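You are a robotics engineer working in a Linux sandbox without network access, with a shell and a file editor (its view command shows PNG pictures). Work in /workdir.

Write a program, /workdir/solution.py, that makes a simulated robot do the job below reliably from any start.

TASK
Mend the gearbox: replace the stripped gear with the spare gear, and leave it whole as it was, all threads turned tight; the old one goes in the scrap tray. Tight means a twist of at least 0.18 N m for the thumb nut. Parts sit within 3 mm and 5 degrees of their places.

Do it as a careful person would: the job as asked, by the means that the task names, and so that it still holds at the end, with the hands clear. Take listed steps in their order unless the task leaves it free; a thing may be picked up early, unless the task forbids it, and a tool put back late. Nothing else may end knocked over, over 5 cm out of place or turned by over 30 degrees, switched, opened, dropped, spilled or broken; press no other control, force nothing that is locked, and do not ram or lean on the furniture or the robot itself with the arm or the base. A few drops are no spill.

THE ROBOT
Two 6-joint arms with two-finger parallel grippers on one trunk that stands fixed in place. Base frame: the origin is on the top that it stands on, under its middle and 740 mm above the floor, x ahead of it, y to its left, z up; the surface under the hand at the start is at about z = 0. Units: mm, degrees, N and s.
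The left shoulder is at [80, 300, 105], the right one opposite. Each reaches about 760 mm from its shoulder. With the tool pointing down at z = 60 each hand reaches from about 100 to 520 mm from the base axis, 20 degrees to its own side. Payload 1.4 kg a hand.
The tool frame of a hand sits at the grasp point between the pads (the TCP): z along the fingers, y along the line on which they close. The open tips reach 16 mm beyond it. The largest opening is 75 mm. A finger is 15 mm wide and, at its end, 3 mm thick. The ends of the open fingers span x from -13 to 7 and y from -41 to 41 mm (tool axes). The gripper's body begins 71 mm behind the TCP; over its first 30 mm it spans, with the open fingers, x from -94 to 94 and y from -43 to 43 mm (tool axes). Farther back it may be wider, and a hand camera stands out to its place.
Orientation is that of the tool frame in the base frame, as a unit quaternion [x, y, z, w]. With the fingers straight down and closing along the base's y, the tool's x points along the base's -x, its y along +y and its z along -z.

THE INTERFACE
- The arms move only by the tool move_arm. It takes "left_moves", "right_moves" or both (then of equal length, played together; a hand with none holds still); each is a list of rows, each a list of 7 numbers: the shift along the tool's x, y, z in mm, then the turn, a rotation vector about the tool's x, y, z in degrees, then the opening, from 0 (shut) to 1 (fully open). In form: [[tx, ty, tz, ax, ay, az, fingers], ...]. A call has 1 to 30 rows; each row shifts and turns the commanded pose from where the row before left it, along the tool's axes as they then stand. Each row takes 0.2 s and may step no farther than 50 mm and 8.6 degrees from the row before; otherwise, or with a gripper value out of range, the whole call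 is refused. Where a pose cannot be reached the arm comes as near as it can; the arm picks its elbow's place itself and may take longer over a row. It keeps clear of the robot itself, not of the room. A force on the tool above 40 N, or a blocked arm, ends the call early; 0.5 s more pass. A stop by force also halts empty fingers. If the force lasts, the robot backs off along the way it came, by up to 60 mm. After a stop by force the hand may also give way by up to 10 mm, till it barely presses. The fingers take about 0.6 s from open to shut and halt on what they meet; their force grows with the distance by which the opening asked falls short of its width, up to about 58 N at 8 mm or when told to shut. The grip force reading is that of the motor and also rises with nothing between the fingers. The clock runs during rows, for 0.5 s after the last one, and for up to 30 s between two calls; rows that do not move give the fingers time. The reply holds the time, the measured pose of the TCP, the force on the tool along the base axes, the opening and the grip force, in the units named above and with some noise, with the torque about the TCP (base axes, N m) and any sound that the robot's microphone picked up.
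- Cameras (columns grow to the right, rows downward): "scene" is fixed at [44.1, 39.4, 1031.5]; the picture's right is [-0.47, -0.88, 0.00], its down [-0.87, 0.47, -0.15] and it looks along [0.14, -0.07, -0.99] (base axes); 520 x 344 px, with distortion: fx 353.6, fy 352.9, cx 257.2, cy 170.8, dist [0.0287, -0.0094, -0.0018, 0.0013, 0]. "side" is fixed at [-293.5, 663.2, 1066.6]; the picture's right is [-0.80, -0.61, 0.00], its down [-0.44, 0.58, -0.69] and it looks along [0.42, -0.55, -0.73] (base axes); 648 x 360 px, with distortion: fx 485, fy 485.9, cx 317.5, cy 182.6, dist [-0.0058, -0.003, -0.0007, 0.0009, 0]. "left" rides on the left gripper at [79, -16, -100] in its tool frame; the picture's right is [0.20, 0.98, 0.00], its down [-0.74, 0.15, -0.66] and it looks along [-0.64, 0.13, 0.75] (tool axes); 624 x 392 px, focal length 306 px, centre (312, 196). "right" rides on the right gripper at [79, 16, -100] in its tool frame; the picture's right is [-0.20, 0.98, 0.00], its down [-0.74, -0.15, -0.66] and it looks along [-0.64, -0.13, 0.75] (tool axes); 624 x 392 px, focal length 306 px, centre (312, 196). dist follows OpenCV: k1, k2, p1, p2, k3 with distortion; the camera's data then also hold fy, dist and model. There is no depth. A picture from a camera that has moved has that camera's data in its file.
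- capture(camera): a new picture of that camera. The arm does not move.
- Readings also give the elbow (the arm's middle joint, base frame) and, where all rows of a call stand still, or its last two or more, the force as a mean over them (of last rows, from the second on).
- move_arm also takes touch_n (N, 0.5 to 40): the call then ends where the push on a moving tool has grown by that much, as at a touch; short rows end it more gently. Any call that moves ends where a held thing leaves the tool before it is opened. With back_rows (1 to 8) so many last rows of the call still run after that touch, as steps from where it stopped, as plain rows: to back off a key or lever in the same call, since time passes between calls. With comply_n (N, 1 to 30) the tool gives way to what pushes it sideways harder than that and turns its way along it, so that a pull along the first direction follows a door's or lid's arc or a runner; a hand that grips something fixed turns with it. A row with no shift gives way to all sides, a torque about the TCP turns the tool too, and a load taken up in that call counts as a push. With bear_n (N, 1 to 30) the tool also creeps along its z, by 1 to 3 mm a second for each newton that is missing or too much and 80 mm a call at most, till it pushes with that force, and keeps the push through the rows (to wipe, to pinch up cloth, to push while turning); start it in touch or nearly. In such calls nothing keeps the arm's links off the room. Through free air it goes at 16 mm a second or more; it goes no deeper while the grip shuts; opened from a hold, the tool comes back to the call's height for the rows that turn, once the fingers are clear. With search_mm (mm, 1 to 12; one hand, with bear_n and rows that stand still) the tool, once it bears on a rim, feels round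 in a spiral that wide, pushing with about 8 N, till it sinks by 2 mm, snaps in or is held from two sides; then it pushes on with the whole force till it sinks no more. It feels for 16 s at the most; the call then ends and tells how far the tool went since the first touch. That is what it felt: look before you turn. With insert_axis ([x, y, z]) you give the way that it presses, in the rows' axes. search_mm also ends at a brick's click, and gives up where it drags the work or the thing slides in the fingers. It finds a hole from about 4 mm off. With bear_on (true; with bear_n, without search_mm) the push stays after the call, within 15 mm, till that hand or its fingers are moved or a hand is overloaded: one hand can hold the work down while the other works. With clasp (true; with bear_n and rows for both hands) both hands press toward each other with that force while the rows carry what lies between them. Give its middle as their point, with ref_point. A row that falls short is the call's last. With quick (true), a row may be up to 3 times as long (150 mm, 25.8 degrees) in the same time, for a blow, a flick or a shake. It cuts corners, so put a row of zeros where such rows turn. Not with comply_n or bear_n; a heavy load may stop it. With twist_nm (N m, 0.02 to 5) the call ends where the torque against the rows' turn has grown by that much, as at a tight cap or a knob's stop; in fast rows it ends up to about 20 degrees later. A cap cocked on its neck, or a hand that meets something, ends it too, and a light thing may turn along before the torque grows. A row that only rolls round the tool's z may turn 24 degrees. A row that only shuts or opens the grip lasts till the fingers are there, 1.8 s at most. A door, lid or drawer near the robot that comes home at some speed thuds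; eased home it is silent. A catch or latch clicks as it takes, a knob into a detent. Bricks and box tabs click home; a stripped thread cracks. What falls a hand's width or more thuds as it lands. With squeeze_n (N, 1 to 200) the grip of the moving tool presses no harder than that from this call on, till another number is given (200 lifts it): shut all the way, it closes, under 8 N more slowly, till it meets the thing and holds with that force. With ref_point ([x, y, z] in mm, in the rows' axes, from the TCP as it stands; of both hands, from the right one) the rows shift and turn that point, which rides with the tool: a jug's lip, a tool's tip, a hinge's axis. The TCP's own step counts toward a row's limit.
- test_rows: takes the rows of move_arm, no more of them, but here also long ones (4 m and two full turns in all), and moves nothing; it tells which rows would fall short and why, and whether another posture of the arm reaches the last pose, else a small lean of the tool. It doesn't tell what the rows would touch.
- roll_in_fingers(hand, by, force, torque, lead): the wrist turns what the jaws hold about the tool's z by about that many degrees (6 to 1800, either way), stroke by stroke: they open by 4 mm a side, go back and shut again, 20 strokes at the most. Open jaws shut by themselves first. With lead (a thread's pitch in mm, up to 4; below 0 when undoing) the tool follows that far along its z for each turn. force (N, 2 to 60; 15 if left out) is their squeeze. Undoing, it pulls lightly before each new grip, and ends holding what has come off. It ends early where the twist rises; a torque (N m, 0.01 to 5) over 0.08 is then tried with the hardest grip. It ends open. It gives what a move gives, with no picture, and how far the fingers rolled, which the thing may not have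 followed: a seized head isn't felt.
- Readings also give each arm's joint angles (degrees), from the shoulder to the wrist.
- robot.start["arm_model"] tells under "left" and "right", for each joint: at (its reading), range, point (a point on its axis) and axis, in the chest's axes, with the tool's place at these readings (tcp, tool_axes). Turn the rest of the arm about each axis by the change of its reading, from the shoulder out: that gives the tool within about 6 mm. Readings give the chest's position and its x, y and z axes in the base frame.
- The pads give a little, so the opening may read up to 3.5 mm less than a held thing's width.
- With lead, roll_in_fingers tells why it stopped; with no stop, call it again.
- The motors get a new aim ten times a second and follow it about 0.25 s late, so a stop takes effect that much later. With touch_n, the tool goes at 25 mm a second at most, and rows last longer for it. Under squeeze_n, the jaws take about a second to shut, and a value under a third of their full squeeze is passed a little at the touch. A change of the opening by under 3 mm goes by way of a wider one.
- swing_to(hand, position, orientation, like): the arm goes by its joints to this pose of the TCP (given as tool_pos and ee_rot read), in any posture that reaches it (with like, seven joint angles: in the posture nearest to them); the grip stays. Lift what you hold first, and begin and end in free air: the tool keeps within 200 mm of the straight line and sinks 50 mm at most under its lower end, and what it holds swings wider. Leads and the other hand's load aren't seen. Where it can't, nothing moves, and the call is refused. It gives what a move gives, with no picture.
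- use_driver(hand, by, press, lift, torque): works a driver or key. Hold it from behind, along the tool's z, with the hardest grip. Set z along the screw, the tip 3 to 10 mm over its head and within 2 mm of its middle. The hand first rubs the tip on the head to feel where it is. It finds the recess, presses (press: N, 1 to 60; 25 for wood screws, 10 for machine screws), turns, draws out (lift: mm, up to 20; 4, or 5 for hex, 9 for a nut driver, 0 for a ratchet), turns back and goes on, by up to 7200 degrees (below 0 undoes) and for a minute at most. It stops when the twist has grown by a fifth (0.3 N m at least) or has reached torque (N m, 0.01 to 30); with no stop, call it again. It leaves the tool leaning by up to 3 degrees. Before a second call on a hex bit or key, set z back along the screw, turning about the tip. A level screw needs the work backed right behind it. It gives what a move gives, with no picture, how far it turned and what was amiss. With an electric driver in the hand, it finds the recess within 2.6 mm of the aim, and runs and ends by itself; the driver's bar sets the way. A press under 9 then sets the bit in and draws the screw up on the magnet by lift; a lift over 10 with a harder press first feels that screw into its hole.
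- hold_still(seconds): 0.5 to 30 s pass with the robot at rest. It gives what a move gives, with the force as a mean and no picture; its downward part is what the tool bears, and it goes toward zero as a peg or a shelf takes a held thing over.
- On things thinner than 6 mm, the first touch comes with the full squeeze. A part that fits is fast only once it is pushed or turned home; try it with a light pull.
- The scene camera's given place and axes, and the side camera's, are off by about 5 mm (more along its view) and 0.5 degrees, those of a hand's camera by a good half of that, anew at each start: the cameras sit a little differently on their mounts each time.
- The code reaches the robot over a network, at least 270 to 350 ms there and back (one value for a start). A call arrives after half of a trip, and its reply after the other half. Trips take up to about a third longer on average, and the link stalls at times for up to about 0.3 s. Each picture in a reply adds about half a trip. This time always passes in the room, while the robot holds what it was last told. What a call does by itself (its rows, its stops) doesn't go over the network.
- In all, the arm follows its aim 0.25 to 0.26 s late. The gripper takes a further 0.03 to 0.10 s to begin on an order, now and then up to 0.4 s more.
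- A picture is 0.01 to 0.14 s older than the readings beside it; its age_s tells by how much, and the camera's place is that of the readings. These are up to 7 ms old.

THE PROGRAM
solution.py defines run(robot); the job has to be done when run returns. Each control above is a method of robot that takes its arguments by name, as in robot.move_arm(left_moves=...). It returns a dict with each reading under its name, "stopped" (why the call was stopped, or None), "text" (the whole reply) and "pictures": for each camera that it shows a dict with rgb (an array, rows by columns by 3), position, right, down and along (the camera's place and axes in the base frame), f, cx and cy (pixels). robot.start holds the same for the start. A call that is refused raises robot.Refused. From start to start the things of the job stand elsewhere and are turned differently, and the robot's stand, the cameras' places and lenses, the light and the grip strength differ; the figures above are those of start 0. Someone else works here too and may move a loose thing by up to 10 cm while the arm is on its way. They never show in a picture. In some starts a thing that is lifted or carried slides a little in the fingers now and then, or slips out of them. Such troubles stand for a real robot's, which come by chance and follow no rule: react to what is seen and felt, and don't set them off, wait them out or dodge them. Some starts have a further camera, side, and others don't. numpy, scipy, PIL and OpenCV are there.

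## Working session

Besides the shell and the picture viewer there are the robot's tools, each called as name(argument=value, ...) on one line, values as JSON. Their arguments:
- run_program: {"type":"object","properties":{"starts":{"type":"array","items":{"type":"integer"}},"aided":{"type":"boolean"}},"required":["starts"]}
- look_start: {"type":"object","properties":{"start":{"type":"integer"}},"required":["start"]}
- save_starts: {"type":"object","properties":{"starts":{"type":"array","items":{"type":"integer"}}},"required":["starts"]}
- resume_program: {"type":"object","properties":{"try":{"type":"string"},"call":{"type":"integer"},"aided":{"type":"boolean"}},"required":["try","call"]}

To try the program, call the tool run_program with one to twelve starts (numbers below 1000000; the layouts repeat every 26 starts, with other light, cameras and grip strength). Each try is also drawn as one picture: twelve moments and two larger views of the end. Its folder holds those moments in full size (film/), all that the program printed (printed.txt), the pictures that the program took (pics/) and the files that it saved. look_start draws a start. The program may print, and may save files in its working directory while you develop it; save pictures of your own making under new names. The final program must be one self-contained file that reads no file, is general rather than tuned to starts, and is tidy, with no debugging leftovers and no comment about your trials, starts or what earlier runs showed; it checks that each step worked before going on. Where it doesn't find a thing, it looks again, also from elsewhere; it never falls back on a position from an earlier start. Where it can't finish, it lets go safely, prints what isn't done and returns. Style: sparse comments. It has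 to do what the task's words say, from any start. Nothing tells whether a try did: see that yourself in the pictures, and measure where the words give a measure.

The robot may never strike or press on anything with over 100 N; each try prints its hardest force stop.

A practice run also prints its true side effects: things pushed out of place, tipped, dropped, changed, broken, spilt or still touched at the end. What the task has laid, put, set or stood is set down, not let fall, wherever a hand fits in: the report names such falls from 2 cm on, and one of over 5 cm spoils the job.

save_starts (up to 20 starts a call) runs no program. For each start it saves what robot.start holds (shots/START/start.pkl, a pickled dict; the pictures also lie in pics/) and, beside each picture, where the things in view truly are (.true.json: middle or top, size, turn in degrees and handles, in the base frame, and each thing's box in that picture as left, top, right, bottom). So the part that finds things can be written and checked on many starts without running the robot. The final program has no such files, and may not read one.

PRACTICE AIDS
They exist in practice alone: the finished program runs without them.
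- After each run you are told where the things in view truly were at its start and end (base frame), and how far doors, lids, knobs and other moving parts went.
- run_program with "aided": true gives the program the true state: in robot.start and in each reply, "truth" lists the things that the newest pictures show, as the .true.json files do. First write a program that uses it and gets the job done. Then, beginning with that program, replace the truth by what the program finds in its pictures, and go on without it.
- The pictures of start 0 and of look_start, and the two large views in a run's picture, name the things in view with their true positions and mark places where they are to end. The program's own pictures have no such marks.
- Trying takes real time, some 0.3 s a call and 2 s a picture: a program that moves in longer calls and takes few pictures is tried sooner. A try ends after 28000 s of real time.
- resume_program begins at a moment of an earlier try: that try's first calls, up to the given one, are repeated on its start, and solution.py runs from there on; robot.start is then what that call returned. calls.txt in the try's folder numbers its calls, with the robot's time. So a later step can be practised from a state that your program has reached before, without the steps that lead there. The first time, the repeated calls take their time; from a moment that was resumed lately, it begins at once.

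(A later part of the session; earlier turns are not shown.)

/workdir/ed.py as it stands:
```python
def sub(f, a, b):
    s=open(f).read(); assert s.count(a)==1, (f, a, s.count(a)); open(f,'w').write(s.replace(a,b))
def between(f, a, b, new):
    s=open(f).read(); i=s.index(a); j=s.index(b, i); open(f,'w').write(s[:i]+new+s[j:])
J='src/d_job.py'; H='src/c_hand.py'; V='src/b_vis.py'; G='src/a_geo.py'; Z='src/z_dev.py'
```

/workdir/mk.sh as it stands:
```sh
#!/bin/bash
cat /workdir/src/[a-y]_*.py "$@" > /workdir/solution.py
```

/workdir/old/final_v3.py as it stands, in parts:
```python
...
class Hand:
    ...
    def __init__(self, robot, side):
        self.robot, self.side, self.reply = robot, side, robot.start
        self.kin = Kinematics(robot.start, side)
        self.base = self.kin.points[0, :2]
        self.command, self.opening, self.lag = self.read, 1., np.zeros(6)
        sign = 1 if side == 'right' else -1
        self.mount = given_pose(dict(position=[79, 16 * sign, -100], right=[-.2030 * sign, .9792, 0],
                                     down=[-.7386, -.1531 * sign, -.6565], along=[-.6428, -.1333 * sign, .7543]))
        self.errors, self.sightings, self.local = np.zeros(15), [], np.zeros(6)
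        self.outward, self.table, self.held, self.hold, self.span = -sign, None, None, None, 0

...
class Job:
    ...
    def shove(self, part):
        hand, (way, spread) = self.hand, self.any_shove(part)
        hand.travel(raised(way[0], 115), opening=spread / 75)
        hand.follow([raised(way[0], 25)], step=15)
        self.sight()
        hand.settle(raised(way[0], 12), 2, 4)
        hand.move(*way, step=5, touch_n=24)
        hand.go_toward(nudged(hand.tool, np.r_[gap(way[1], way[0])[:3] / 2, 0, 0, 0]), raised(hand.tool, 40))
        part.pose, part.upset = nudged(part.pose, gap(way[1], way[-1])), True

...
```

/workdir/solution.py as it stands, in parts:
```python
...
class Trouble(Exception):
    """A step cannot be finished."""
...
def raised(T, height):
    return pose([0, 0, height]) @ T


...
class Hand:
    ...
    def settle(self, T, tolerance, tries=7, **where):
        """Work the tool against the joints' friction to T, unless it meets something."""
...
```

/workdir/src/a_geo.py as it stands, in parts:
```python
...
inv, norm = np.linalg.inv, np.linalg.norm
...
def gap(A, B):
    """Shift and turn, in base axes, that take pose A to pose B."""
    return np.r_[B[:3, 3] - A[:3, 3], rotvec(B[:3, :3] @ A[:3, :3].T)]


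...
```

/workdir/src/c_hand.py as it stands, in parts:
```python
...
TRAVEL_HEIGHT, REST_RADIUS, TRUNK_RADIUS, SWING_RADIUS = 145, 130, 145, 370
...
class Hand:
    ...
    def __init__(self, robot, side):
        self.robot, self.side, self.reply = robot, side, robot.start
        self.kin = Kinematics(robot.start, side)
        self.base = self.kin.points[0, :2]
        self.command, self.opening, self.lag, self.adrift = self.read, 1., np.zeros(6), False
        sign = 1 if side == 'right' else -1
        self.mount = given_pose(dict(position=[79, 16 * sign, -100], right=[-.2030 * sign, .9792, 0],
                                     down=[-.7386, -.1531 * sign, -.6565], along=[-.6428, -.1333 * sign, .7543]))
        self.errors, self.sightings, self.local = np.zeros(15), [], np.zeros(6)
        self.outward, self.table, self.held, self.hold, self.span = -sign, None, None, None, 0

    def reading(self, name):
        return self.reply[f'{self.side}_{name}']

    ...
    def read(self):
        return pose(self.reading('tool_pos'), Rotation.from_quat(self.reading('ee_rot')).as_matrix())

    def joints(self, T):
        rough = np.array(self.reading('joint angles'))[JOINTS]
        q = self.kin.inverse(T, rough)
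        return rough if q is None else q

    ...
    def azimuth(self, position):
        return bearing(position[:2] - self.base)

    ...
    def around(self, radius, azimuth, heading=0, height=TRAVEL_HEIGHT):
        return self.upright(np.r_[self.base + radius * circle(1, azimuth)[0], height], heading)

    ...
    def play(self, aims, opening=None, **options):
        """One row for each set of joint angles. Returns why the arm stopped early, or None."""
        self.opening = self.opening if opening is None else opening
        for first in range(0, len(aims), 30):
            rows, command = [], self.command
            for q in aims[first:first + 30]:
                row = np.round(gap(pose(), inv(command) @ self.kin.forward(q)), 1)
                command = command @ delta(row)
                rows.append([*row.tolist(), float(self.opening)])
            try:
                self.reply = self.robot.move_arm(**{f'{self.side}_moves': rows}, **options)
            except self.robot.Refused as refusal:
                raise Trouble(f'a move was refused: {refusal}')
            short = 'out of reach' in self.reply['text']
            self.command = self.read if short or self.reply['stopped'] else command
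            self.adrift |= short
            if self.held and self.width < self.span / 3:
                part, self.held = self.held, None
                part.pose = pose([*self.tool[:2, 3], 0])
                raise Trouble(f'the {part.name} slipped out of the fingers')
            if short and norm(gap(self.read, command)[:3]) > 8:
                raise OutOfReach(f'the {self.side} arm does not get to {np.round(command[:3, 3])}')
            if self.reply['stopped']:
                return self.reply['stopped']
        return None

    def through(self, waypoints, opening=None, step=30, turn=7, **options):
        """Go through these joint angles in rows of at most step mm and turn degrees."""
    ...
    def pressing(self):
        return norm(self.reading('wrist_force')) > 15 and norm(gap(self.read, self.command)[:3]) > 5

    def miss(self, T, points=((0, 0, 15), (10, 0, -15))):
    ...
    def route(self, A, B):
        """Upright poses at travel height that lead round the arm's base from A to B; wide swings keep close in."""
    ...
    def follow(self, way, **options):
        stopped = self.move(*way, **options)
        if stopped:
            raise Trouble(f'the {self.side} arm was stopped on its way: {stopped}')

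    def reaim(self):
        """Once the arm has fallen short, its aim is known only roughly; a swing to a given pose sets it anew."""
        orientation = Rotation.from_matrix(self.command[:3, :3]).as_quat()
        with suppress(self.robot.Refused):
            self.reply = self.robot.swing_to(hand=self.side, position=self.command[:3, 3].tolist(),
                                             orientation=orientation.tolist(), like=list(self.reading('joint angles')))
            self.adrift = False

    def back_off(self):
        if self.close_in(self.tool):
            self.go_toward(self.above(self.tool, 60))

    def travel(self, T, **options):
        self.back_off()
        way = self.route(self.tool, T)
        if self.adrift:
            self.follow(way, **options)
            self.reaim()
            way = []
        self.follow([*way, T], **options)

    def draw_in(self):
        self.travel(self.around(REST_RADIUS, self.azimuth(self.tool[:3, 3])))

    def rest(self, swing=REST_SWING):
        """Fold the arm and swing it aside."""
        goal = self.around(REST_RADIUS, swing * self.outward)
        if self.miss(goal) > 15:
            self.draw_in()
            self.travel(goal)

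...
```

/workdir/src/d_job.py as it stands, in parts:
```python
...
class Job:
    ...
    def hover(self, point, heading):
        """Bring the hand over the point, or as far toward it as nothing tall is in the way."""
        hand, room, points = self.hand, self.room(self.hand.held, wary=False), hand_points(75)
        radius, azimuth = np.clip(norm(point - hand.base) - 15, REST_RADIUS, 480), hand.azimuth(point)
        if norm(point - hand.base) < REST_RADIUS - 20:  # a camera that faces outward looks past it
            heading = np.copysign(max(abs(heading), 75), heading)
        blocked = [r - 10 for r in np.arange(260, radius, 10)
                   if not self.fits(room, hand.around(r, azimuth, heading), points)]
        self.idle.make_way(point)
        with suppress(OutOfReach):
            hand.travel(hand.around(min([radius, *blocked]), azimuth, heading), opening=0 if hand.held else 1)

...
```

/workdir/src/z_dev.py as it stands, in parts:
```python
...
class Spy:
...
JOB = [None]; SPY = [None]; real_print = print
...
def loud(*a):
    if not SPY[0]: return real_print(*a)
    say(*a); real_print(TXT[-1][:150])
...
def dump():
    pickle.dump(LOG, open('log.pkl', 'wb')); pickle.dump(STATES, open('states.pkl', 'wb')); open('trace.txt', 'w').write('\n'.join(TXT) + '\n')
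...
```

View /workdir/runs/064_start487/film.png

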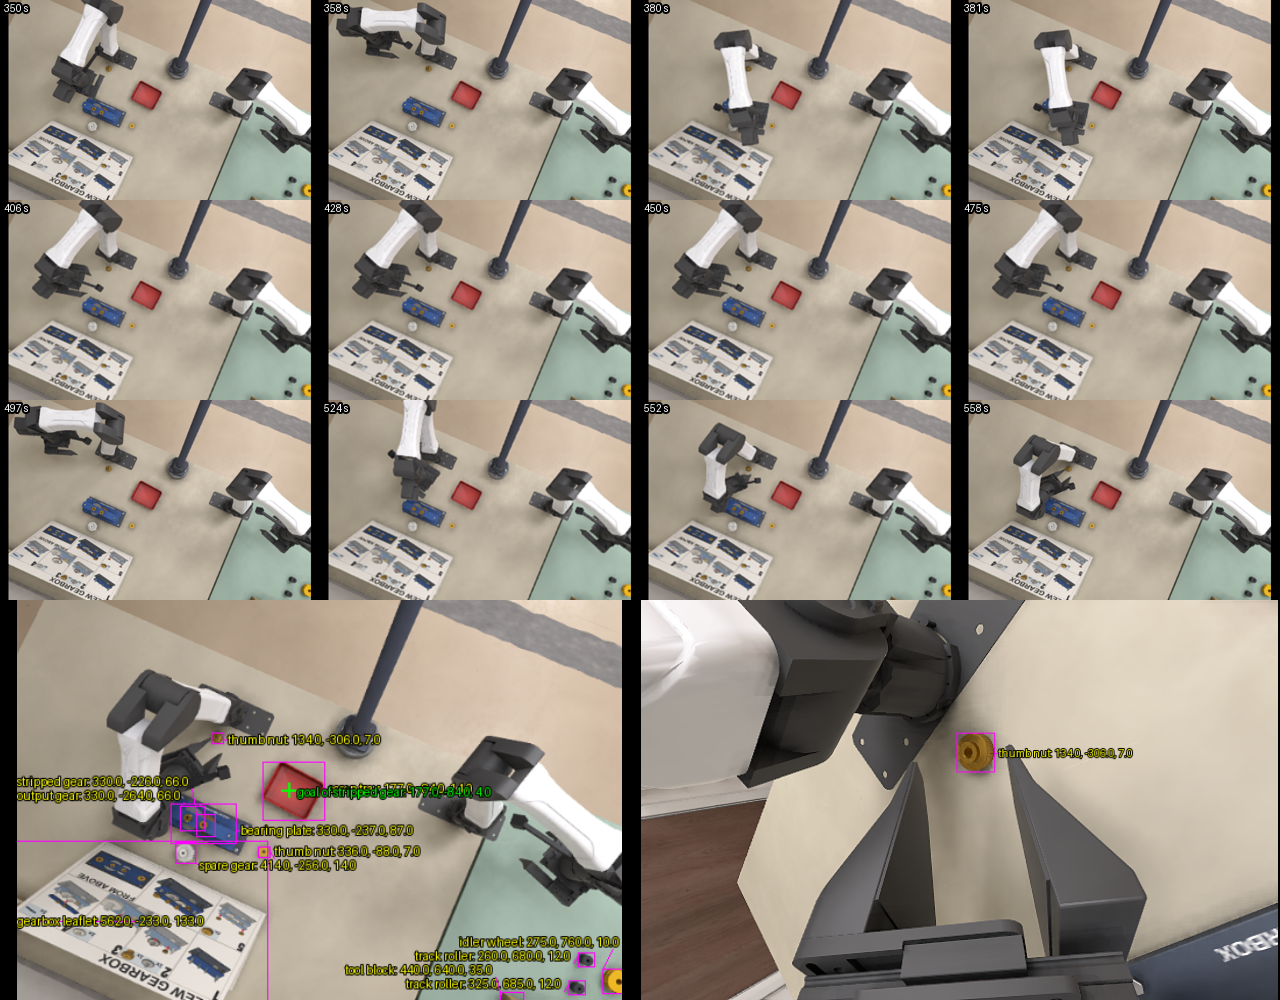

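```bash
cd /workdir && mkdir -p old/src_v4try && cp src/*.py old/src_v4try/ && cp old/src_v3/{a_geo,b_vis,c_hand,d_job}.py src/ && python - <<'EOF'
exec(open('ed.py').read())
sub(H, "self.command, self.opening, self.lag = self.read, 1., np.zeros(6)", "self.command, self.opening, self.lag, self.adrift = self.read, 1., np.zeros(6), False")
sub(H, """            self.command = self.read if short or self.reply['stopped'] else command
""", """            self.command = self.read if short or self.reply['stopped'] else command
            self.adrift |= short
""")
sub(H, """    def travel(self, T, **options):
        self.follow([*self.route(self.tool, T), T], **options)
""", """    def reaim(self):
        \"\"\"Once the arm has fallen short, its aim is known only roughly; a swing to a given pose sets it anew.\"\"\"
        orientation = Rotation.from_matrix(self.command[:3, :3]).as_quat()
        with suppress(self.robot.Refused):
            self.reply = self.robot.swing_to(hand=self.side, position=self.command[:3, 3].tolist(),
                                             orientation=orientation.tolist(), like=list(self.reading('joint angles')))
            self.adrift = False

    def travel(self, T, **options):
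        way = self.route(self.tool, T)
        if self.adrift:
            self.follow(way, **options)
            self.reaim()
            way = []
        self.follow([*way, T], **options)
""")
sub(H, """        return norm(self.reading('wrist_force')) > 15 and norm(gap(self.read, self.command)[:3]) > 5
""", """        blocked = norm(self.reading('wrist_force')) > 15 and norm(gap(self.read, self.command)[:3]) > 5
        return blocked or 'leant on' in self.reply['text']
""")
sub(J, """        radius, azimuth = np.clip(norm(point - hand.base) - 15, REST_RADIUS, 480), hand.azimuth(point)
""","""        radius, azimuth = np.clip(norm(point - hand.base) - 15, REST_RADIUS, 480), hand.azimuth(point)
        if norm(point - hand.base) < REST_RADIUS - 20:  # a camera that faces outward looks past it
            heading = np.copysign(max(abs(heading), 75), heading)
""")
EOF
grep -h -A6 "any_shove" runs/*/trace.txt | grep settle | awk '{print $4}' | sort -n | tr '\n' ' '; echo; grep -h -B1 "leant" runs/03[46]*/trace.txt | cut -c1-200 | head -30; grep -h "leant" runs/013*/printed.txt | cut -c1-200 | head -12; cat runs/056_start491/printed.txt
```

```text
0.28 0.50 0.50 0.63 0.70 0.71 0.80 0.82 0.82 0.94 0.97 0.99 1.01 1.11 1.15 1.16 1.17 1.18 1.21 1.27 1.30 1.34 1.39 1.57 1.59 1.66 1.67 1.89 
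[309 755s] measure thumb nut False 0.00 0 None [210.24  18.65   0.  ] tilt 0.0 ([388.0, 214.0, 7.0], 161.0, 0)
[318 786s]   !! ['the right forearm leant on something, up to 19 N']
[319 786s] measure thumb nut False 0.00 0 None [210.24  18.65   0.  ] tilt 0.0 ([388.0, 214.0, 7.0], 161.0, 0)
[320 789s]   !! ['the right forearm leant on something, up to 24 N', 'stopped in row 5 (right hand): the arm was blocked (forearm on something outside); the commanded pose is now the measured one']
--
[230 493s] measure thumb nut False 0.00 0 None [284.44  91.04   0.  ] tilt 0.0 ([344.0, 292.0, 7.0], 177.0, 0)
[235 510s]   !! ['the right forearm leant on something, up to 21 N', 'stopped in row 15 (right hand): the arm was blocked; the commanded pose is now the measured one']
--
[312 697s] measure thumb nut False 0.00 0 None [284.44  91.04   0.  ] tilt 0.0 ([344.0, 292.0, 7.0], 177.0, 0)
[313 702s]   !! ['the right forearm leant on something, up to 14 N', 'stopped in row 15 (right hand): the arm was blocked; the commanded pose is now the measured one']
--
[494 1026s] sight 0.82 143 [-0.4  -3.45  0.65  0.32 -0.59 -0.38]
[495 1031s]   !! ['the left forearm leant on something, up to 16 N']
[496 1031s] sight 0.76 160 [-0.57  1.07  0.62 -0.4  -1.11 -0.6 ]
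[497 1040s]   !! ['the left forearm leant on something, up to 12 N']
--
[686 1417s] == find spare gear
[688 1428s]   !! ['left hand out of reach, approached as far as the arm can: row 17 (row 17: the arm would meet the other arm; short by 12.0 mm and 1.0 degrees)', 'the left forearm leant on something,
[689 1428s] measure spare gear False 0.00 0 None [ 128.89 -321.76   27.26] tilt 180.0 ([133.0, -328.0, 14.0], -26.0, 180)
[690 1433s]   !! ['the left forearm leant on something, up to 10 N']
--
[380 696s] measure thumb nut True 0.97 66 [-0.4  -0.75 -0.46  0.01 -0.    0.  ] [ 319.39 -366.04    0.75] tilt 0.0 ([335.0, -364.0, 7.0], -91.0, 0)
[382 699s]   !! ['the right forearm leant on something, up to 4 N']
[1 2s]   !! ['the left forearm leant on something, up to 19 N', 'stopped in row 8 (left hand): the arm was blocked; the commanded pose is now the measured one']
[2 6s]   !! ['the right forearm leant on something, up to 29 N', 'stopped in row 8 (right hand): the arm was blocked (forearm on something outside); the commanded pose is now the measured one']
[2 6s]   !! ['the right forearm leant on something, up to 11 N', 'stopped in row 7 (right hand): the arm was blocked; the commanded pose is now the measured one']
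[2 6s]   !! ['the right forearm leant on something, up to 21 N', 'stopped in row 8 (right hand): the arm was blocked (forearm on something outside); the commanded pose is now the measured one']
[2 6s]   !! ['the right forearm leant on something, up to 23 N', 'stopped in row 8 (right hand): the arm was blocked; the commanded pose is now the measured one']
[2 6s]   !! ['the right forearm leant on something, up to 12 N', 'stopped in row 8 (right hand): the arm was blocked; the commanded pose is now the measured one']
[2 6s]   !! ['the right forearm leant on something, up to 22 N', 'stopped in row 7 (right hand): the arm was blocked; the commanded pose is now the measured one']
the right arm does not get to [213. -69. 124.]; trying again
the right arm does not get to [283. -42. 140.]; trying again
the right arm does not get to [283. -42. 140.]; trying again
the right arm does not get to [283. -42. 140.]; trying again
the right arm does not get to [283. -42. 140.]; trying again
the right arm does not get to [283. -42. 140.]; trying again
```

```bash
cd /workdir && python - <<'EOF'
exec(open('ed.py').read())
sub(J, """        hand.settle(raised(way[0], 12), 2, 4)
""", """        if hand.settle(raised(way[0], 12), 2, 4) > 8:
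            raise Trouble(f'the hand does not get to the {part.name}')
""")
EOF
./mk.sh; diff old/final_v3.py solution.py; grep -c "out of reach" runs/0[345]*/trace.txt | grep -v ":0" | tail -30; cat runs/05[789]_start491/printed.txt | cut -c1-200 | head -40
```

```text
631c631
<         self.command, self.opening, self.lag = self.read, 1., np.zeros(6)
---
>         self.command, self.opening, self.lag, self.adrift = self.read, 1., np.zeros(6), False
742a743
>             self.adrift |= short
784c785,786
<         return norm(self.reading('wrist_force')) > 15 and norm(gap(self.read, self.command)[:3]) > 5
---
>         blocked = norm(self.reading('wrist_force')) > 15 and norm(gap(self.read, self.command)[:3]) > 5
>         return blocked or 'leant on' in self.reply['text']
819a822,829
>     def reaim(self):
>         """Once the arm has fallen short, its aim is known only roughly; a swing to a given pose sets it anew."""
>         orientation = Rotation.from_matrix(self.command[:3, :3]).as_quat()
>         with suppress(self.robot.Refused):
>             self.reply = self.robot.swing_to(hand=self.side, position=self.command[:3, 3].tolist(),
>                                              orientation=orientation.tolist(), like=list(self.reading('joint angles')))
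>             self.adrift = False
> 
821c831,836
<         self.follow([*self.route(self.tool, T), T], **options)
---
>         way = self.route(self.tool, T)
>         if self.adrift:
>             self.follow(way, **options)
>             self.reaim()
>             way = []
>         self.follow([*way, T], **options)
1190a1206,1207
>         if norm(point - hand.base) < REST_RADIUS - 20:  # a camera that faces outward looks past it
>             heading = np.copysign(max(abs(heading), 75), heading)
1535c1552,1553
<         hand.settle(raised(way[0], 12), 2, 4)
---
>         if hand.settle(raised(way[0], 12), 2, 4) > 8:
>             raise Trouble(f'the hand does not get to the {part.name}')
runs/034_start13/trace.txt:3
runs/034_start27/trace.txt:9
runs/037_start29/trace.txt:5
runs/037_start31/trace.txt:1
runs/041_start30/trace.txt:1
runs/043_start30/trace.txt:1
runs/050_start454/trace.txt:6
runs/051_start454/trace.txt:1
r55 lean35 | -40 -xxxOxxxx | 0 xxxOxxxxx | 40 xxxxxxxx-
r55 lean45 | -40 txtttttxt | 0 txtttttxt | 40 txtttttxt
r55 lean55 | -40 txtttttxt | 0 txtttttxt | 40 txtttttxt
r55 lean65 | -40 ttttttttt | 0 ttttttttt | 40 ttttttttt
r74 lean35 | -40 -xOOOxOOx | 0 xxOOxOOxx | 40 xOOxxOOx-
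r74 lean45 | -40 txtttttxt | 0 txtttttxt | 40 txtttttxt
r74 lean55 | -40 txtttttxt | 0 txtttttxt | 40 txtttttxt
r74 lean65 | -40 ttttttttt | 0 ttttttttt | 40 ttttttttt
clock: 111.6
right_tool_pos: [305.9, -6.6, 108.5]
right_ee_rot: [0.48, 0.876, 0.04, -0.007]
right_width: 40.3
right_joint angles: [42.6, 18.3, 0.0, 87.7, 69.9, 87.8, 100.1]
right hand out of reach, approached as far as the arm can: row 2 (row 2: joint 4 at its end (1 is at the shoulder); short by 7.0 mm and 2.0 degrees)
right joints allow a turn about the tool's z of: [20.0, -30.0]
clock: 107.2
right_tool_pos: [310.7, -7.9, 108.6]
right_ee_rot: [0.482, 0.875, 0.038, 0.013]
right_width: 41.2
right_joint angles: [42.9, 18.4, 0.0, 87.2, 69.8, 90.0, 100.6]
right joints allow a turn about the tool's z of: [10.0, -230.0]
```

```bash
cd /workdir && python - <<'EOF'
exec(open('ed.py').read())
between(H, "    def reaim(self):", "    def draw_in(self):", '''    def reaim(self):
        """Once the arm has fallen short, its aim is known only roughly; a swing in free air sets it anew."""
        with suppress(OutOfReach):
            self.follow(self.route(self.tool, self.tool))
        orientation = Rotation.from_matrix(self.command[:3, :3]).as_quat()
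        with suppress(self.robot.Refused):
            self.reply = self.robot.swing_to(hand=self.side, position=self.command[:3, 3].tolist(),
                                             orientation=orientation.tolist(), like=list(self.reading('joint angles')))
            self.adrift = False

    def travel(self, T, **options):
        if self.adrift:
            self.reaim()
        self.follow([*self.route(self.tool, T), T], **options)

''')
EOF
cat > src/zz_probe.py <<'EOF'


def run(robot):
    robot = SPY[0] = Spy(robot); job = JOB[0] = Job(robot)
    show = lambda label: real_print(label, hand.adrift, gap(hand.command, hand.read), hand.reading('joint angles'))
    try:
        for hand in job.hands:
            hand.rest()
            for joint, beyond, place in ((3, 6, (260, 0, 0, 145)), (3, 12, (150, 0, 40, 145)), (5, 10, (200, 0, 100, 120)), (3, 3, (220, 10, -60, 145))):
                hand.travel(hand.around(*place)); show('start')
                q = hand.joints(hand.command); q[joint] = np.sign(q[joint]) * (hand.kin.limits[joint, 1] + beyond)
                try: hand.through([q])
                except Trouble as t: real_print(t)
                show('short')
                try: hand.travel(hand.around(200, 5, 0)); show('after')
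                except Trouble as t: real_print('travel', t)
            hand.rest()
    except Exception as e: loud('CRASH', repr(e), [(f.name, f.lineno) for f in traceback.extract_tb(e.__traceback__)][-3:])
    finally: dump()
EOF
./mk.sh src/z_dev.py src/zz_probe.py
```

```text
(no output)
```

run_program(starts=[491], aided=true)

```text
start 491: the program ran to its end; ended at 112 s after 48 calls; force stops 0; side effects: none; picture: runs/065_start491/film.png
truly, at the start (base frame, mm): output gear middle [280.0, -114.0, 66.0], turned -90.0 degrees; spare gear middle [229.0, -389.0, 14.0], turned -134.0 degrees; bearing plate middle [280.0, -87.0, 87.0], turned -90.0 degrees; thumb nut middle [280.0, -15.0, 92.0], turned -90.0 degrees; thumb nut middle [280.0, -159.0, 92.0], turned -90.0 degrees; stripped gear middle [280.0, -76.0, 66.0], turned -90.0 degrees; scrap top [293.0, 200.0, 4.0], turned -104.0 degrees; scrap tray middle [293.0, 200.0, 14.0], turned -104.0 degrees; box of circlips middle [650.0, -438.0, 37.0], turned -92.0 degrees; gearbox leaflet middle [559.0, 13.0, 133.0], turned -102.0 degrees; box of motor brushes middle [658.0, -573.0, 37.0], turned -87.0 degrees
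truly, at the end (base frame, mm): output gear middle [280.0, -114.0, 66.0], turned -90.0 degrees; spare gear middle [229.0, -389.0, 14.0], turned -134.0 degrees; bearing plate middle [280.0, -87.0, 87.0], turned -90.0 degrees; thumb nut middle [280.0, -15.0, 92.0], turned -90.0 degrees; thumb nut middle [280.0, -159.0, 92.0], turned -90.0 degrees; stripped gear middle [280.0, -76.0, 66.0], turned -90.0 degrees; scrap top [293.0, 200.0, 4.0], turned -104.0 degrees; scrap tray middle [293.0, 200.0, 14.0], turned -104.0 degrees
t the shoulder); short by 2.0 mm and
the left arm does not get to [286. 315. 120.]
short True [0. 0. 0. 0. 0. 0.] [-12.8, -17.0, 0.0, 120.1, 76.9, 90.0, 117.5]
after False [ 2.25  2.2  -0.09 -0.12  0.03  0.5 ] [-5.6, -5.5, 0.0, 105.3, 80.2, 89.9, -0.1]
start False [ 1.36  0.04 -0.8  -0.11  0.09  0.3 ] [-1.1, -5.4, 0.0, 105.4, 80.1, 90.0, -50.8]
[19 44s]   !! ['left hand out of reach, approached as far as the arm can: row 2 (row 2: joint 4 at its end (1 is at the shoulder); short by 12.0 mm an
the left arm does not get to [232. 337. 154.]
short True [0. 0. 0. 0. 0. 0.] [-1.2, -5.8, 0.0, 106.1, 87.7, 90.0, -51.1]
after False [-2.58 -0.51 -0.48 -0.12  0.21 -0.14] [-5.0, -6.3, 0.0, 106.2, 80.3, 89.9, -0.3]
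start False [-0.94 -0.25 -1.99  0.2   0.02  0.13] [-0.1, 6.8, 0.0, 93.2, 79.9, 89.8, -0.2]
[28 68s]   !! ['right hand out of reach, approached as far as the arm can: row 2 (row 2: joint 4 at its end (1 is at the shoulder); short by 23.0 mm a
the right arm does not get to [ 265. -300.  162.]
short True [0. 0. 0. 0. 0. 0.] [0.0, 6.9, 0.0, 93.4, 87.7, 90.1, -0.2]
after False [ 1.61 -1.31 -0.18  0.24 -0.36 -0.21] [4.5, -5.9, 0.0, 105.7, 79.9, 89.8, -0.3]
start False [ 0.47  0.37  0.5   0.18 -0.2  -0.51] [8.6, -18.6, 0.0, 115.4, 83.1, 89.9, -30.9]
[33 76s]   !! ['right hand out of reach, approached as far as the arm can: row 1 (row 1: joint 4 at its end (1 is at the shoulder); short by 4.0 mm an
the right arm does not get to [ 143. -310.  166.]
short True [0. 0. 0. 0. 0. 0.] [8.8, -18.7, 0.0, 115.6, 87.6, 89.9, -31.1]
after False [-0.37 -0.92  0.02  0.06  0.22  0.26] [4.8, -5.9, 0.0, 105.7, 80.4, 89.9, -0.5]
start False [ 0.29  0.28  0.63  0.12 -0.   -0.36] [12.7, -16.4, 0.0, 119.6, 76.8, 89.9, -86.9]
[38 88s]   !! ['right hand out of reach, approached as far as the arm can: row 5 (row 5: joint 6 at its end (1 is at the shoulder); short by 2.0 mm an
short True [0. 0. 0. 0. 0. 0.] [12.9, -16.4, 0.0, 119.8, 76.8, 89.9, -117.6]
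after False [ 1.45  0.84  0.1   0.02 -0.02  0.2 ] [5.2, -5.6, 0.0, 105.4, 80.3, 90.0, 0.0]
start False [ 0.92  0.31 -0.09 -0.08 -0.22  0.5 ] [1.2, -5.7, 0.0, 105.5, 80.0, 90.1, 50.7]
[43 100s]   !! ['right hand out of reach, approached as far as the arm can: row 2 (row 2: joint 4 at its end (1 is at the shoulder); short by 11.0 mm 
the right arm does not get to [ 232. -263.  154.]
short True [0. 0. 0. 0. 0. 0.] [1.1, -5.6, 0.0, 105.5, 87.7, 90.1, 50.9]
after False [-1.15 -0.42 -0.48 -0.02  0.15 -0.53] [4.8, -6.1, 0.0, 106.0, 80.3, 90.0, 0.4]
```

```bash
cd /workdir && ./mk.sh && cp solution.py old/final_v4.py && mkdir -p old/src_v4 && cp src/*.py old/src_v4/ && awk 'length>120' solution.py | wc -l && python -m pyflakes solution.py 2>&1 | head; grep -n "pickle\|open(\|truth" solution.py; wc -l solution.py
```

```text
0
python3.13: No module named pyflakes
1891 solution.py
```

run_program(starts=[500,501,502,503,504,505,506,507,508,509,510,511])

```text
start 500: the program ran to its end; ended at 877 s after 510 calls; force stops 0; side effects: none; picture: runs/066_start500/film.png
truly, at the start (base frame, mm): motor pinion middle [380.0, 196.0, 61.0], turned -135.0 degrees; output gear middle [329.0, 146.0, 66.0], turned -135.0 degrees; spare gear middle [140.0, 87.0, 14.0], turned 175.0 degrees; bearing plate middle [349.0, 165.0, 87.0], turned -135.0 degrees; thumb nut middle [400.0, 216.0, 92.0], turned -135.0 degrees; thumb nut middle [298.0, 114.0, 92.0], turned -135.0 degrees; stripped gear middle [356.0, 172.0, 66.0], turned -135.0 degrees; scrap top [420.0, 448.0, 4.0], turned -160.0 degrees; box of circlips middle [362.0, -345.0, 37.0], turned -137.0 degrees; scrap tray middle [420.0, 448.0, 14.0], turned -160.0 degrees; box of motor brushes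 middle [273.0, -446.0, 37.0], turned -132.0 degrees; gearbox leaflet middle [599.0, 41.0, 133.0], turned -148.0 degrees
truly, at the end (base frame, mm): motor pinion middle [380.0, 196.0, 61.0], turned -136.0 degrees; output gear middle [329.0, 145.0, 66.0], turned -140.0 degrees; spare gear middle [356.0, 172.0, 66.0], turned -144.0 degrees; bearing plate middle [349.0, 165.0, 87.0], turned -135.0 degrees; thumb nut middle [400.0, 216.0, 91.0], turned 86.0 degrees; thumb nut middle [298.0, 114.0, 91.0], turned 94.0 degrees; stripped gear middle [420.0, 450.0, 18.0], turned -72.0 degrees; scrap top [420.0, 448.0, 4.0], turned -160.0 degrees; box of motor brushes middle [273.0, -446.0, 37.0], turned -132.0 degrees; box of circlips middle [362.0, -345.0, 37.0], turned -137.0 degrees; scrap tray middle [420.0, 448.0, 14.0], turned -160.0 degrees

start 501: the program ran to its end; ended at 951 s after 519 calls; force stops 0; side effects: none; picture: runs/066_start501/film.png
truly, at the start (base frame, mm): motor pinion middle [280.0, -43.0, 61.0], turned -90.0 degrees; output gear middle [280.0, -114.0, 66.0], turned -90.0 degrees; spare gear middle [174.0, -381.0, 14.0], turned -156.0 degrees; bearing plate middle [280.0, -87.0, 87.0], turned -90.0 degrees; thumb nut middle [280.0, -15.0, 92.0], turned -90.0 degrees; thumb nut middle [280.0, -159.0, 92.0], turned -90.0 degrees; stripped gear middle [280.0, -76.0, 66.0], turned -90.0 degrees; scrap top [197.0, 184.0, 4.0], turned -63.0 degrees; scrap tray middle [197.0, 184.0, 14.0], turned -63.0 degrees; gearbox leaflet middle [585.0, -80.0, 133.0], turned -84.0 degrees; box of circlips middle [650.0, -438.0, 37.0], turned -92.0 degrees; box of motor brushes middle [658.0, -573.0, 37.0], turned -87.0 degrees
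truly, at the end (base frame, mm): motor pinion middle [280.0, -43.0, 61.0], turned -96.0 degrees; output gear middle [280.0, -114.0, 66.0], turned -95.0 degrees; spare gear middle [280.0, -76.0, 66.0], turned 152.0 degrees; bearing plate middle [280.0, -87.0, 87.0], turned -90.0 degrees; thumb nut middle [280.0, -15.0, 91.0], turned 109.0 degrees; thumb nut middle [280.0, -159.0, 91.0], turned 108.0 degrees; stripped gear middle [199.0, 190.0, 18.0], turned -16.0 degrees; scrap top [197.0, 184.0, 4.0], turned -63.0 degrees; scrap tray middle [197.0, 184.0, 14.0], turned -63.0 degrees; cross screwdriver middle [390.0, 749.0, 101.0], turned -90.0 degrees

start 502: the program ran to its end; ended at 952 s after 528 calls; force stops 0; side effects: none; picture: runs/066_start502/film.png
truly, at the start (base frame, mm): output gear middle [330.0, -114.0, 66.0], turned -90.0 degrees; spare gear middle [277.0, -395.0, 14.0], turned -88.0 degrees; bearing plate middle [330.0, -87.0, 87.0], turned -90.0 degrees; thumb nut middle [330.0, -15.0, 92.0], turned -90.0 degrees; thumb nut middle [330.0, -159.0, 92.0], turned -90.0 degrees; stripped gear middle [330.0, -76.0, 66.0], turned -90.0 degrees; scrap top [276.0, 221.0, 4.0], turned -123.0 degrees; scrap tray middle [276.0, 221.0, 14.0], turned -123.0 degrees; gearbox leaflet middle [550.0, 42.0, 133.0], turned -92.0 degrees; box of circlips middle [700.0, -438.0, 37.0], turned -92.0 degrees; box of motor brushes middle [708.0, -573.0, 37.0], turned -87.0 degrees
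truly, at the end (base frame, mm): output gear middle [330.0, -114.0, 66.0], turned -92.0 degrees; spare gear middle [330.0, -76.0, 66.0], turned -64.0 degrees; bearing plate middle [330.0, -87.0, 87.0], turned -90.0 degrees; thumb nut middle [330.0, -15.0, 91.0], turned 107.0 degrees; thumb nut middle [330.0, -159.0, 91.0], turned 111.0 degrees; stripped gear middle [281.0, 228.0, 18.0], turned -24.0 degrees; scrap top [276.0, 221.0, 4.0], turned -123.0 degrees; scrap tray middle [276.0, 221.0, 14.0], turned -123.0 degrees

start 503: the program ran to its end; ended at 947 s after 539 calls; force stops 0; side effects: none; picture: runs/066_start503/film.png
truly, at the start (base frame, mm): motor pinion middle [309.0, 125.0, 61.0], turned -135.0 degrees; output gear middle [259.0, 75.0, 66.0], turned -135.0 degrees; spare gear middle [400.0, 180.0, 14.0], turned -44.0 degrees; bearing plate middle [278.0, 94.0, 87.0], turned -135.0 degrees; thumb nut middle [329.0, 145.0, 92.0], turned -135.0 degrees; thumb nut middle [227.0, 43.0, 92.0], turned -135.0 degrees; stripped gear middle [285.0, 102.0, 66.0], turned -135.0 degrees; scrap top [469.0, 311.0, 4.0], turned -148.0 degrees; scrap tray middle [469.0, 311.0, 14.0], turned -148.0 degrees; box of circlips middle [292.0, -415.0, 37.0], turned -137.0 degrees; gearbox leaflet middle [516.0, -29.0, 133.0], turned -154.0 degrees
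truly, at the end (base frame, mm): motor pinion middle [309.0, 125.0, 61.0], turned -150.0 degrees; output gear middle [259.0, 75.0, 66.0], turned -136.0 degrees; spare gear middle [286.0, 102.0, 66.0], turned -33.0 degrees; bearing plate middle [278.0, 94.0, 87.0], turned -135.0 degrees; thumb nut middle [329.0, 145.0, 91.0], turned 90.0 degrees; thumb nut middle [227.0, 43.0, 91.0], turned 109.0 degrees; stripped gear middle [469.0, 314.0, 18.0], turned -91.0 degrees; scrap top [469.0, 311.0, 4.0], turned -148.0 degrees; box of circlips middle [292.0, -415.0, 37.0], turned -137.0 degrees; box of motor brushes middle [202.0, -517.0, 37.0], turned -132.0 degrees; scrap tray middle [469.0, 311.0, 14.0], turned -148.0 degrees

start 504: the program ran to its end; ended at 935 s after 528 calls; force stops 0; side effects: none; picture: runs/066_start504/film.png
truly, at the start (base frame, mm): output gear middle [259.0, 75.0, 66.0], turned -135.0 degrees; spare gear middle [259.0, -58.0, 14.0], turned 159.0 degrees; bearing plate middle [278.0, 94.0, 87.0], turned -135.0 degrees; thumb nut middle [329.0, 145.0, 92.0], turned -135.0 degrees; thumb nut middle [227.0, 43.0, 92.0], turned -135.0 degrees; stripped gear middle [285.0, 102.0, 66.0], turned -135.0 degrees; scrap top [428.0, 224.0, 4.0], turned 153.0 degrees; scrap tray middle [428.0, 224.0, 14.0], turned 153.0 degrees; box of circlips middle [292.0, -415.0, 37.0], turned -137.0 degrees; box of motor brushes middle [202.0, -517.0, 37.0], turned -132.0 degrees; gearbox leaflet middle [554.0, -50.0, 133.0], turned -126.0 degrees
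truly, at the end (base frame, mm): motor pinion middle [309.0, 125.0, 61.0], turned -128.0 degrees; output gear middle [259.0, 75.0, 66.0], turned -136.0 degrees; spare gear middle [285.0, 101.0, 66.0], turned 149.0 degrees; bearing plate middle [278.0, 94.0, 87.0], turned -135.0 degrees; thumb nut middle [329.0, 145.0, 91.0], turned 106.0 degrees; thumb nut middle [227.0, 43.0, 91.0], turned 112.0 degrees; stripped gear middle [430.0, 223.0, 18.0], turned -103.0 degrees; scrap top [428.0, 224.0, 4.0], turned 153.0 degrees; box of motor brushes middle [202.0, -517.0, 37.0], turned -132.0 degrees; box of circlips middle [292.0, -415.0, 37.0], turned -137.0 degrees; scrap tray middle [428.0, 224.0, 14.0], turned 153.0 degrees

start 505: the program ran to its end; ended at 914 s after 513 calls; force stops 0; side effects: none; picture: runs/066_start505/film.png
truly, at the start (base frame, mm): output gear middle [330.0, -264.0, 66.0], turned -90.0 degrees; spare gear middle [272.0, -370.0, 14.0], turned -169.0 degrees; bearing plate middle [330.0, -237.0, 87.0], turned -90.0 degrees; thumb nut middle [330.0, -165.0, 92.0], turned -90.0 degrees; thumb nut middle [330.0, -309.0, 92.0], turned -90.0 degrees; stripped gear middle [330.0, -226.0, 66.0], turned -90.0 degrees; scrap top [179.0, -71.0, 4.0], turned -59.0 degrees; gearbox leaflet middle [546.0, -207.0, 133.0], turned -95.0 degrees; scrap tray middle [179.0, -71.0, 14.0], turned -59.0 degrees; tool block middle [440.0, 640.0, 35.0], turned -90.0 degrees; box of circlips middle [700.0, -588.0, 37.0], turned -92.0 degrees
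truly, at the end (base frame, mm): output gear middle [330.0, -264.0, 66.0], turned -92.0 degrees; spare gear middle [330.0, -226.0, 66.0], turned -89.0 degrees; bearing plate middle [330.0, -237.0, 87.0], turned -90.0 degrees; thumb nut middle [330.0, -165.0, 91.0], turned 133.0 degrees; thumb nut middle [330.0, -309.0, 91.0], turned 135.0 degrees; stripped gear middle [176.0, -70.0, 18.0], turned -29.0 degrees; scrap top [179.0, -71.0, 4.0], turned -59.0 degrees; scrap tray middle [179.0, -71.0, 14.0], turned -59.0 degrees; tool block middle [440.0, 640.0, 35.0], turned -90.0 degrees

start 506: the program ran to its end; ended at 911 s after 513 calls; force stops 0; side effects: none; picture: runs/066_start506/film.png
truly, at the start (base frame, mm): motor pinion middle [330.0, -43.0, 61.0], turned -90.0 degrees; output gear middle [330.0, -114.0, 66.0], turned -90.0 degrees; spare gear middle [218.0, -222.0, 14.0], turned 74.0 degrees; bearing plate middle [330.0, -87.0, 87.0], turned -90.0 degrees; thumb nut middle [330.0, -15.0, 92.0], turned -90.0 degrees; thumb nut middle [330.0, -159.0, 92.0], turned -90.0 degrees; stripped gear middle [330.0, -76.0, 66.0], turned -90.0 degrees; scrap top [361.0, 195.0, 4.0], turned -75.0 degrees; scrap tray middle [361.0, 195.0, 14.0], turned -75.0 degrees; gearbox leaflet middle [533.0, -133.0, 133.0], turned -82.0 degrees; box of circlips middle [700.0, -438.0, 37.0], turned -92.0 degrees; box of motor brushes middle [708.0, -573.0, 37.0], turned -87.0 degrees
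truly, at the end (base frame, mm): motor pinion middle [330.0, -43.0, 61.0], turned -95.0 degrees; output gear middle [330.0, -114.0, 66.0], turned -90.0 degrees; spare gear middle [330.0, -76.0, 66.0], turned 138.0 degrees; bearing plate middle [330.0, -87.0, 87.0], turned -90.0 degrees; thumb nut middle [330.0, -15.0, 91.0], turned 106.0 degrees; thumb nut middle [330.0, -159.0, 91.0], turned 91.0 degrees; stripped gear middle [369.0, 208.0, 18.0], turned -31.0 degrees; scrap top [362.0, 196.0, 4.0], turned -75.0 degrees; scrap tray middle [362.0, 196.0, 14.0], turned -75.0 degrees
the spare gear is no longer where it was seen; trying again

start 507: the program ran to its end; ended at 1092 s after 604 calls; force stops 0; side effects: none; picture: runs/066_start507/film.png
truly, at the start (base frame, mm): motor pinion middle [299.0, -115.0, 61.0], turned -45.0 degrees; output gear middle [349.0, -166.0, 66.0], turned -45.0 degrees; spare gear middle [159.0, -163.0, 14.0], turned -133.0 degrees; bearing plate middle [330.0, -146.0, 87.0], turned -45.0 degrees; thumb nut middle [279.0, -95.0, 92.0], turned -45.0 degrees; thumb nut middle [381.0, -197.0, 92.0], turned -45.0 degrees; stripped gear middle [323.0, -139.0, 66.0], turned -45.0 degrees; scrap top [170.0, -1.0, 4.0], turned -53.0 degrees; gearbox leaflet middle [482.0, 96.0, 133.0], turned -40.0 degrees; scrap tray middle [170.0, -1.0, 14.0], turned -53.0 degrees
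truly, at the end (base frame, mm): motor pinion middle [299.0, -115.0, 61.0], turned -43.0 degrees; output gear middle [349.0, -166.0, 66.0], turned -45.0 degrees; spare gear middle [323.0, -139.0, 66.0], turned 157.0 degrees; bearing plate middle [330.0, -146.0, 87.0], turned -45.0 degrees; thumb nut middle [279.0, -95.0, 91.0], turned -169.0 degrees; thumb nut middle [381.0, -197.0, 91.0], turned -148.0 degrees; stripped gear middle [173.0, -1.0, 18.0], turned -20.0 degrees; scrap top [170.0, -1.0, 4.0], turned -53.0 degrees; cross screwdriver middle [-183.0, 522.0, 101.0], turned -45.0 degrees; tool block middle [-212.0, 552.0, 35.0], turned -45.0 degrees; scrap tray middle [170.0, -1.0, 14.0], turned -53.0 degrees
the bearing plate slipped out of the fingers; trying again
the bearing plate slipped out of the fingers; trying again
the bearing plate slipped out of the fingers; trying again

start 508: the program ran to its end; ended at 899 s after 509 calls; force stops 0; side effects: none; picture: runs/066_start508/film.png
truly, at the start (base frame, mm): motor pinion middle [380.0, 196.0, 61.0], turned -135.0 degrees; output gear middle [329.0, 146.0, 66.0], turned -135.0 degrees; spare gear middle [184.0, -40.0, 14.0], turned 8.0 degrees; bearing plate middle [349.0, 165.0, 87.0], turned -135.0 degrees; thumb nut middle [400.0, 216.0, 92.0], turned -135.0 degrees; thumb nut middle [298.0, 114.0, 92.0], turned -135.0 degrees; stripped gear middle [356.0, 172.0, 66.0], turned -135.0 degrees; scrap top [549.0, 260.0, 4.0], turned -173.0 degrees; box of circlips middle [362.0, -345.0, 37.0], turned -137.0 degrees; box of motor brushes middle [273.0, -446.0, 37.0], turned -132.0 degrees; scrap tray middle [549.0, 260.0, 14.0], turned -173.0 degrees; gearbox leaflet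 middle [567.0, -43.0, 133.0], turned -134.0 degrees
truly, at the end (base frame, mm): motor pinion middle [380.0, 196.0, 61.0], turned -135.0 degrees; output gear middle [329.0, 146.0, 66.0], turned -135.0 degrees; spare gear middle [356.0, 172.0, 66.0], turned 47.0 degrees; bearing plate middle [349.0, 165.0, 87.0], turned -135.0 degrees; thumb nut middle [400.0, 216.0, 91.0], turned 87.0 degrees; thumb nut middle [298.0, 114.0, 91.0], turned 73.0 degrees; stripped gear middle [550.0, 261.0, 18.0], turned -96.0 degrees; scrap top [549.0, 260.0, 4.0], turned -173.0 degrees; box of motor brushes middle [273.0, -446.0, 37.0], turned -132.0 degrees; box of circlips middle [362.0, -345.0, 37.0], turned -137.0 degrees

start 509: the program ran to its end; ended at 863 s after 511 calls; force stops 0; side effects: none; picture: runs/066_start509/film.png
truly, at the start (base frame, mm): motor pinion middle [380.0, 196.0, 61.0], turned -135.0 degrees; output gear middle [329.0, 146.0, 66.0], turned -135.0 degrees; spare gear middle [133.0, 124.0, 14.0], turned -135.0 degrees; bearing plate middle [349.0, 165.0, 87.0], turned -135.0 degrees; thumb nut middle [400.0, 216.0, 92.0], turned -135.0 degrees; thumb nut middle [298.0, 114.0, 92.0], turned -135.0 degrees; stripped gear middle [356.0, 172.0, 66.0], turned -135.0 degrees; scrap top [495.0, 341.0, 4.0], turned -15.0 degrees; box of circlips middle [362.0, -345.0, 37.0], turned -137.0 degrees; scrap tray middle [495.0, 341.0, 14.0], turned -15.0 degrees; box of motor brushes middle [273.0, -446.0, 37.0], turned -132.0 degrees; gearbox leaflet middle [540.0, -10.0, 133.0], turned -131.0 degrees
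truly, at the end (base frame, mm): motor pinion middle [380.0, 196.0, 61.0], turned -129.0 degrees; output gear middle [330.0, 145.0, 66.0], turned -136.0 degrees; spare gear middle [356.0, 172.0, 66.0], turned -52.0 degrees; bearing plate middle [348.0, 165.0, 87.0], turned -135.0 degrees; thumb nut middle [400.0, 216.0, 91.0], turned 92.0 degrees; thumb nut middle [298.0, 114.0, 91.0], turned 90.0 degrees; stripped gear middle [495.0, 343.0, 18.0], turned -87.0 degrees; scrap top [495.0, 341.0, 4.0], turned -15.0 degrees; box of motor brushes middle [273.0, -446.0, 37.0], turned -132.0 degrees; box of circlips middle [362.0, -345.0, 37.0], turned -137.0 degrees; scrap tray middle [495.0, 341.0, 14.0], turned -15.0 degrees

start 510: the program ran to its end; ended at 877 s after 517 calls; force stops 0; side effects: none; picture: runs/066_start510/film.png
truly, at the start (base frame, mm): output gear middle [259.0, 75.0, 66.0], turned -135.0 degrees; spare gear middle [199.0, 149.0, 14.0], turned 127.0 degrees; bearing plate middle [278.0, 94.0, 87.0], turned -135.0 degrees; thumb nut middle [329.0, 145.0, 92.0], turned -135.0 degrees; thumb nut middle [227.0, 43.0, 92.0], turned -135.0 degrees; stripped gear middle [285.0, 102.0, 66.0], turned -135.0 degrees; scrap top [332.0, 321.0, 4.0], turned -106.0 degrees; scrap tray middle [332.0, 321.0, 14.0], turned -106.0 degrees; box of circlips middle [292.0, -415.0, 37.0], turned -137.0 degrees; box of motor brushes middle [202.0, -517.0, 37.0], turned -132.0 degrees; gearbox leaflet middle [519.0, 13.0, 133.0], turned -125.0 degrees
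truly, at the end (base frame, mm): motor pinion middle [309.0, 125.0, 61.0], turned -123.0 degrees; output gear middle [259.0, 75.0, 66.0], turned -134.0 degrees; spare gear middle [286.0, 102.0, 66.0], turned -138.0 degrees; bearing plate middle [278.0, 94.0, 87.0], turned -135.0 degrees; thumb nut middle [329.0, 145.0, 91.0], turned 118.0 degrees; thumb nut middle [227.0, 43.0, 91.0], turned 115.0 degrees; stripped gear middle [334.0, 322.0, 18.0], turned -89.0 degrees; scrap top [332.0, 321.0, 4.0], turned -106.0 degrees; box of circlips middle [292.0, -415.0, 37.0], turned -137.0 degrees; box of motor brushes middle [202.0, -517.0, 37.0], turned -132.0 degrees; scrap tray middle [332.0, 321.0, 14.0], turned -106.0 degrees

start 511: the program ran to its end; ended at 901 s after 523 calls; force stops 0; side effects: none; picture: runs/066_start511/film.png
truly, at the start (base frame, mm): output gear middle [349.0, -236.0, 66.0], turned -45.0 degrees; spare gear middle [252.0, -463.0, 14.0], turned 101.0 degrees; bearing plate middle [330.0, -217.0, 87.0], turned -45.0 degrees; thumb nut middle [279.0, -166.0, 92.0], turned -45.0 degrees; thumb nut middle [381.0, -268.0, 92.0], turned -45.0 degrees; stripped gear middle [323.0, -210.0, 66.0], turned -45.0 degrees; scrap top [165.0, -100.0, 4.0], turned -128.0 degrees; gearbox leaflet middle [437.0, 28.0, 133.0], turned -54.0 degrees; scrap tray middle [165.0, -100.0, 14.0], turned -128.0 degrees
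truly, at the end (base frame, mm): output gear middle [349.0, -236.0, 66.0], turned -45.0 degrees; spare gear middle [323.0, -209.0, 66.0], turned 160.0 degrees; bearing plate middle [330.0, -217.0, 87.0], turned -45.0 degrees; thumb nut middle [279.0, -166.0, 91.0], turned -143.0 degrees; thumb nut middle [381.0, -268.0, 91.0], turned -137.0 degrees; stripped gear middle [164.0, -100.0, 18.0], turned -27.0 degrees; scrap top [165.0, -100.0, 4.0], turned -128.0 degrees; scrap tray middle [165.0, -100.0, 14.0], turned -128.0 degrees
the bearing plate slipped out of the fingers; trying again
```

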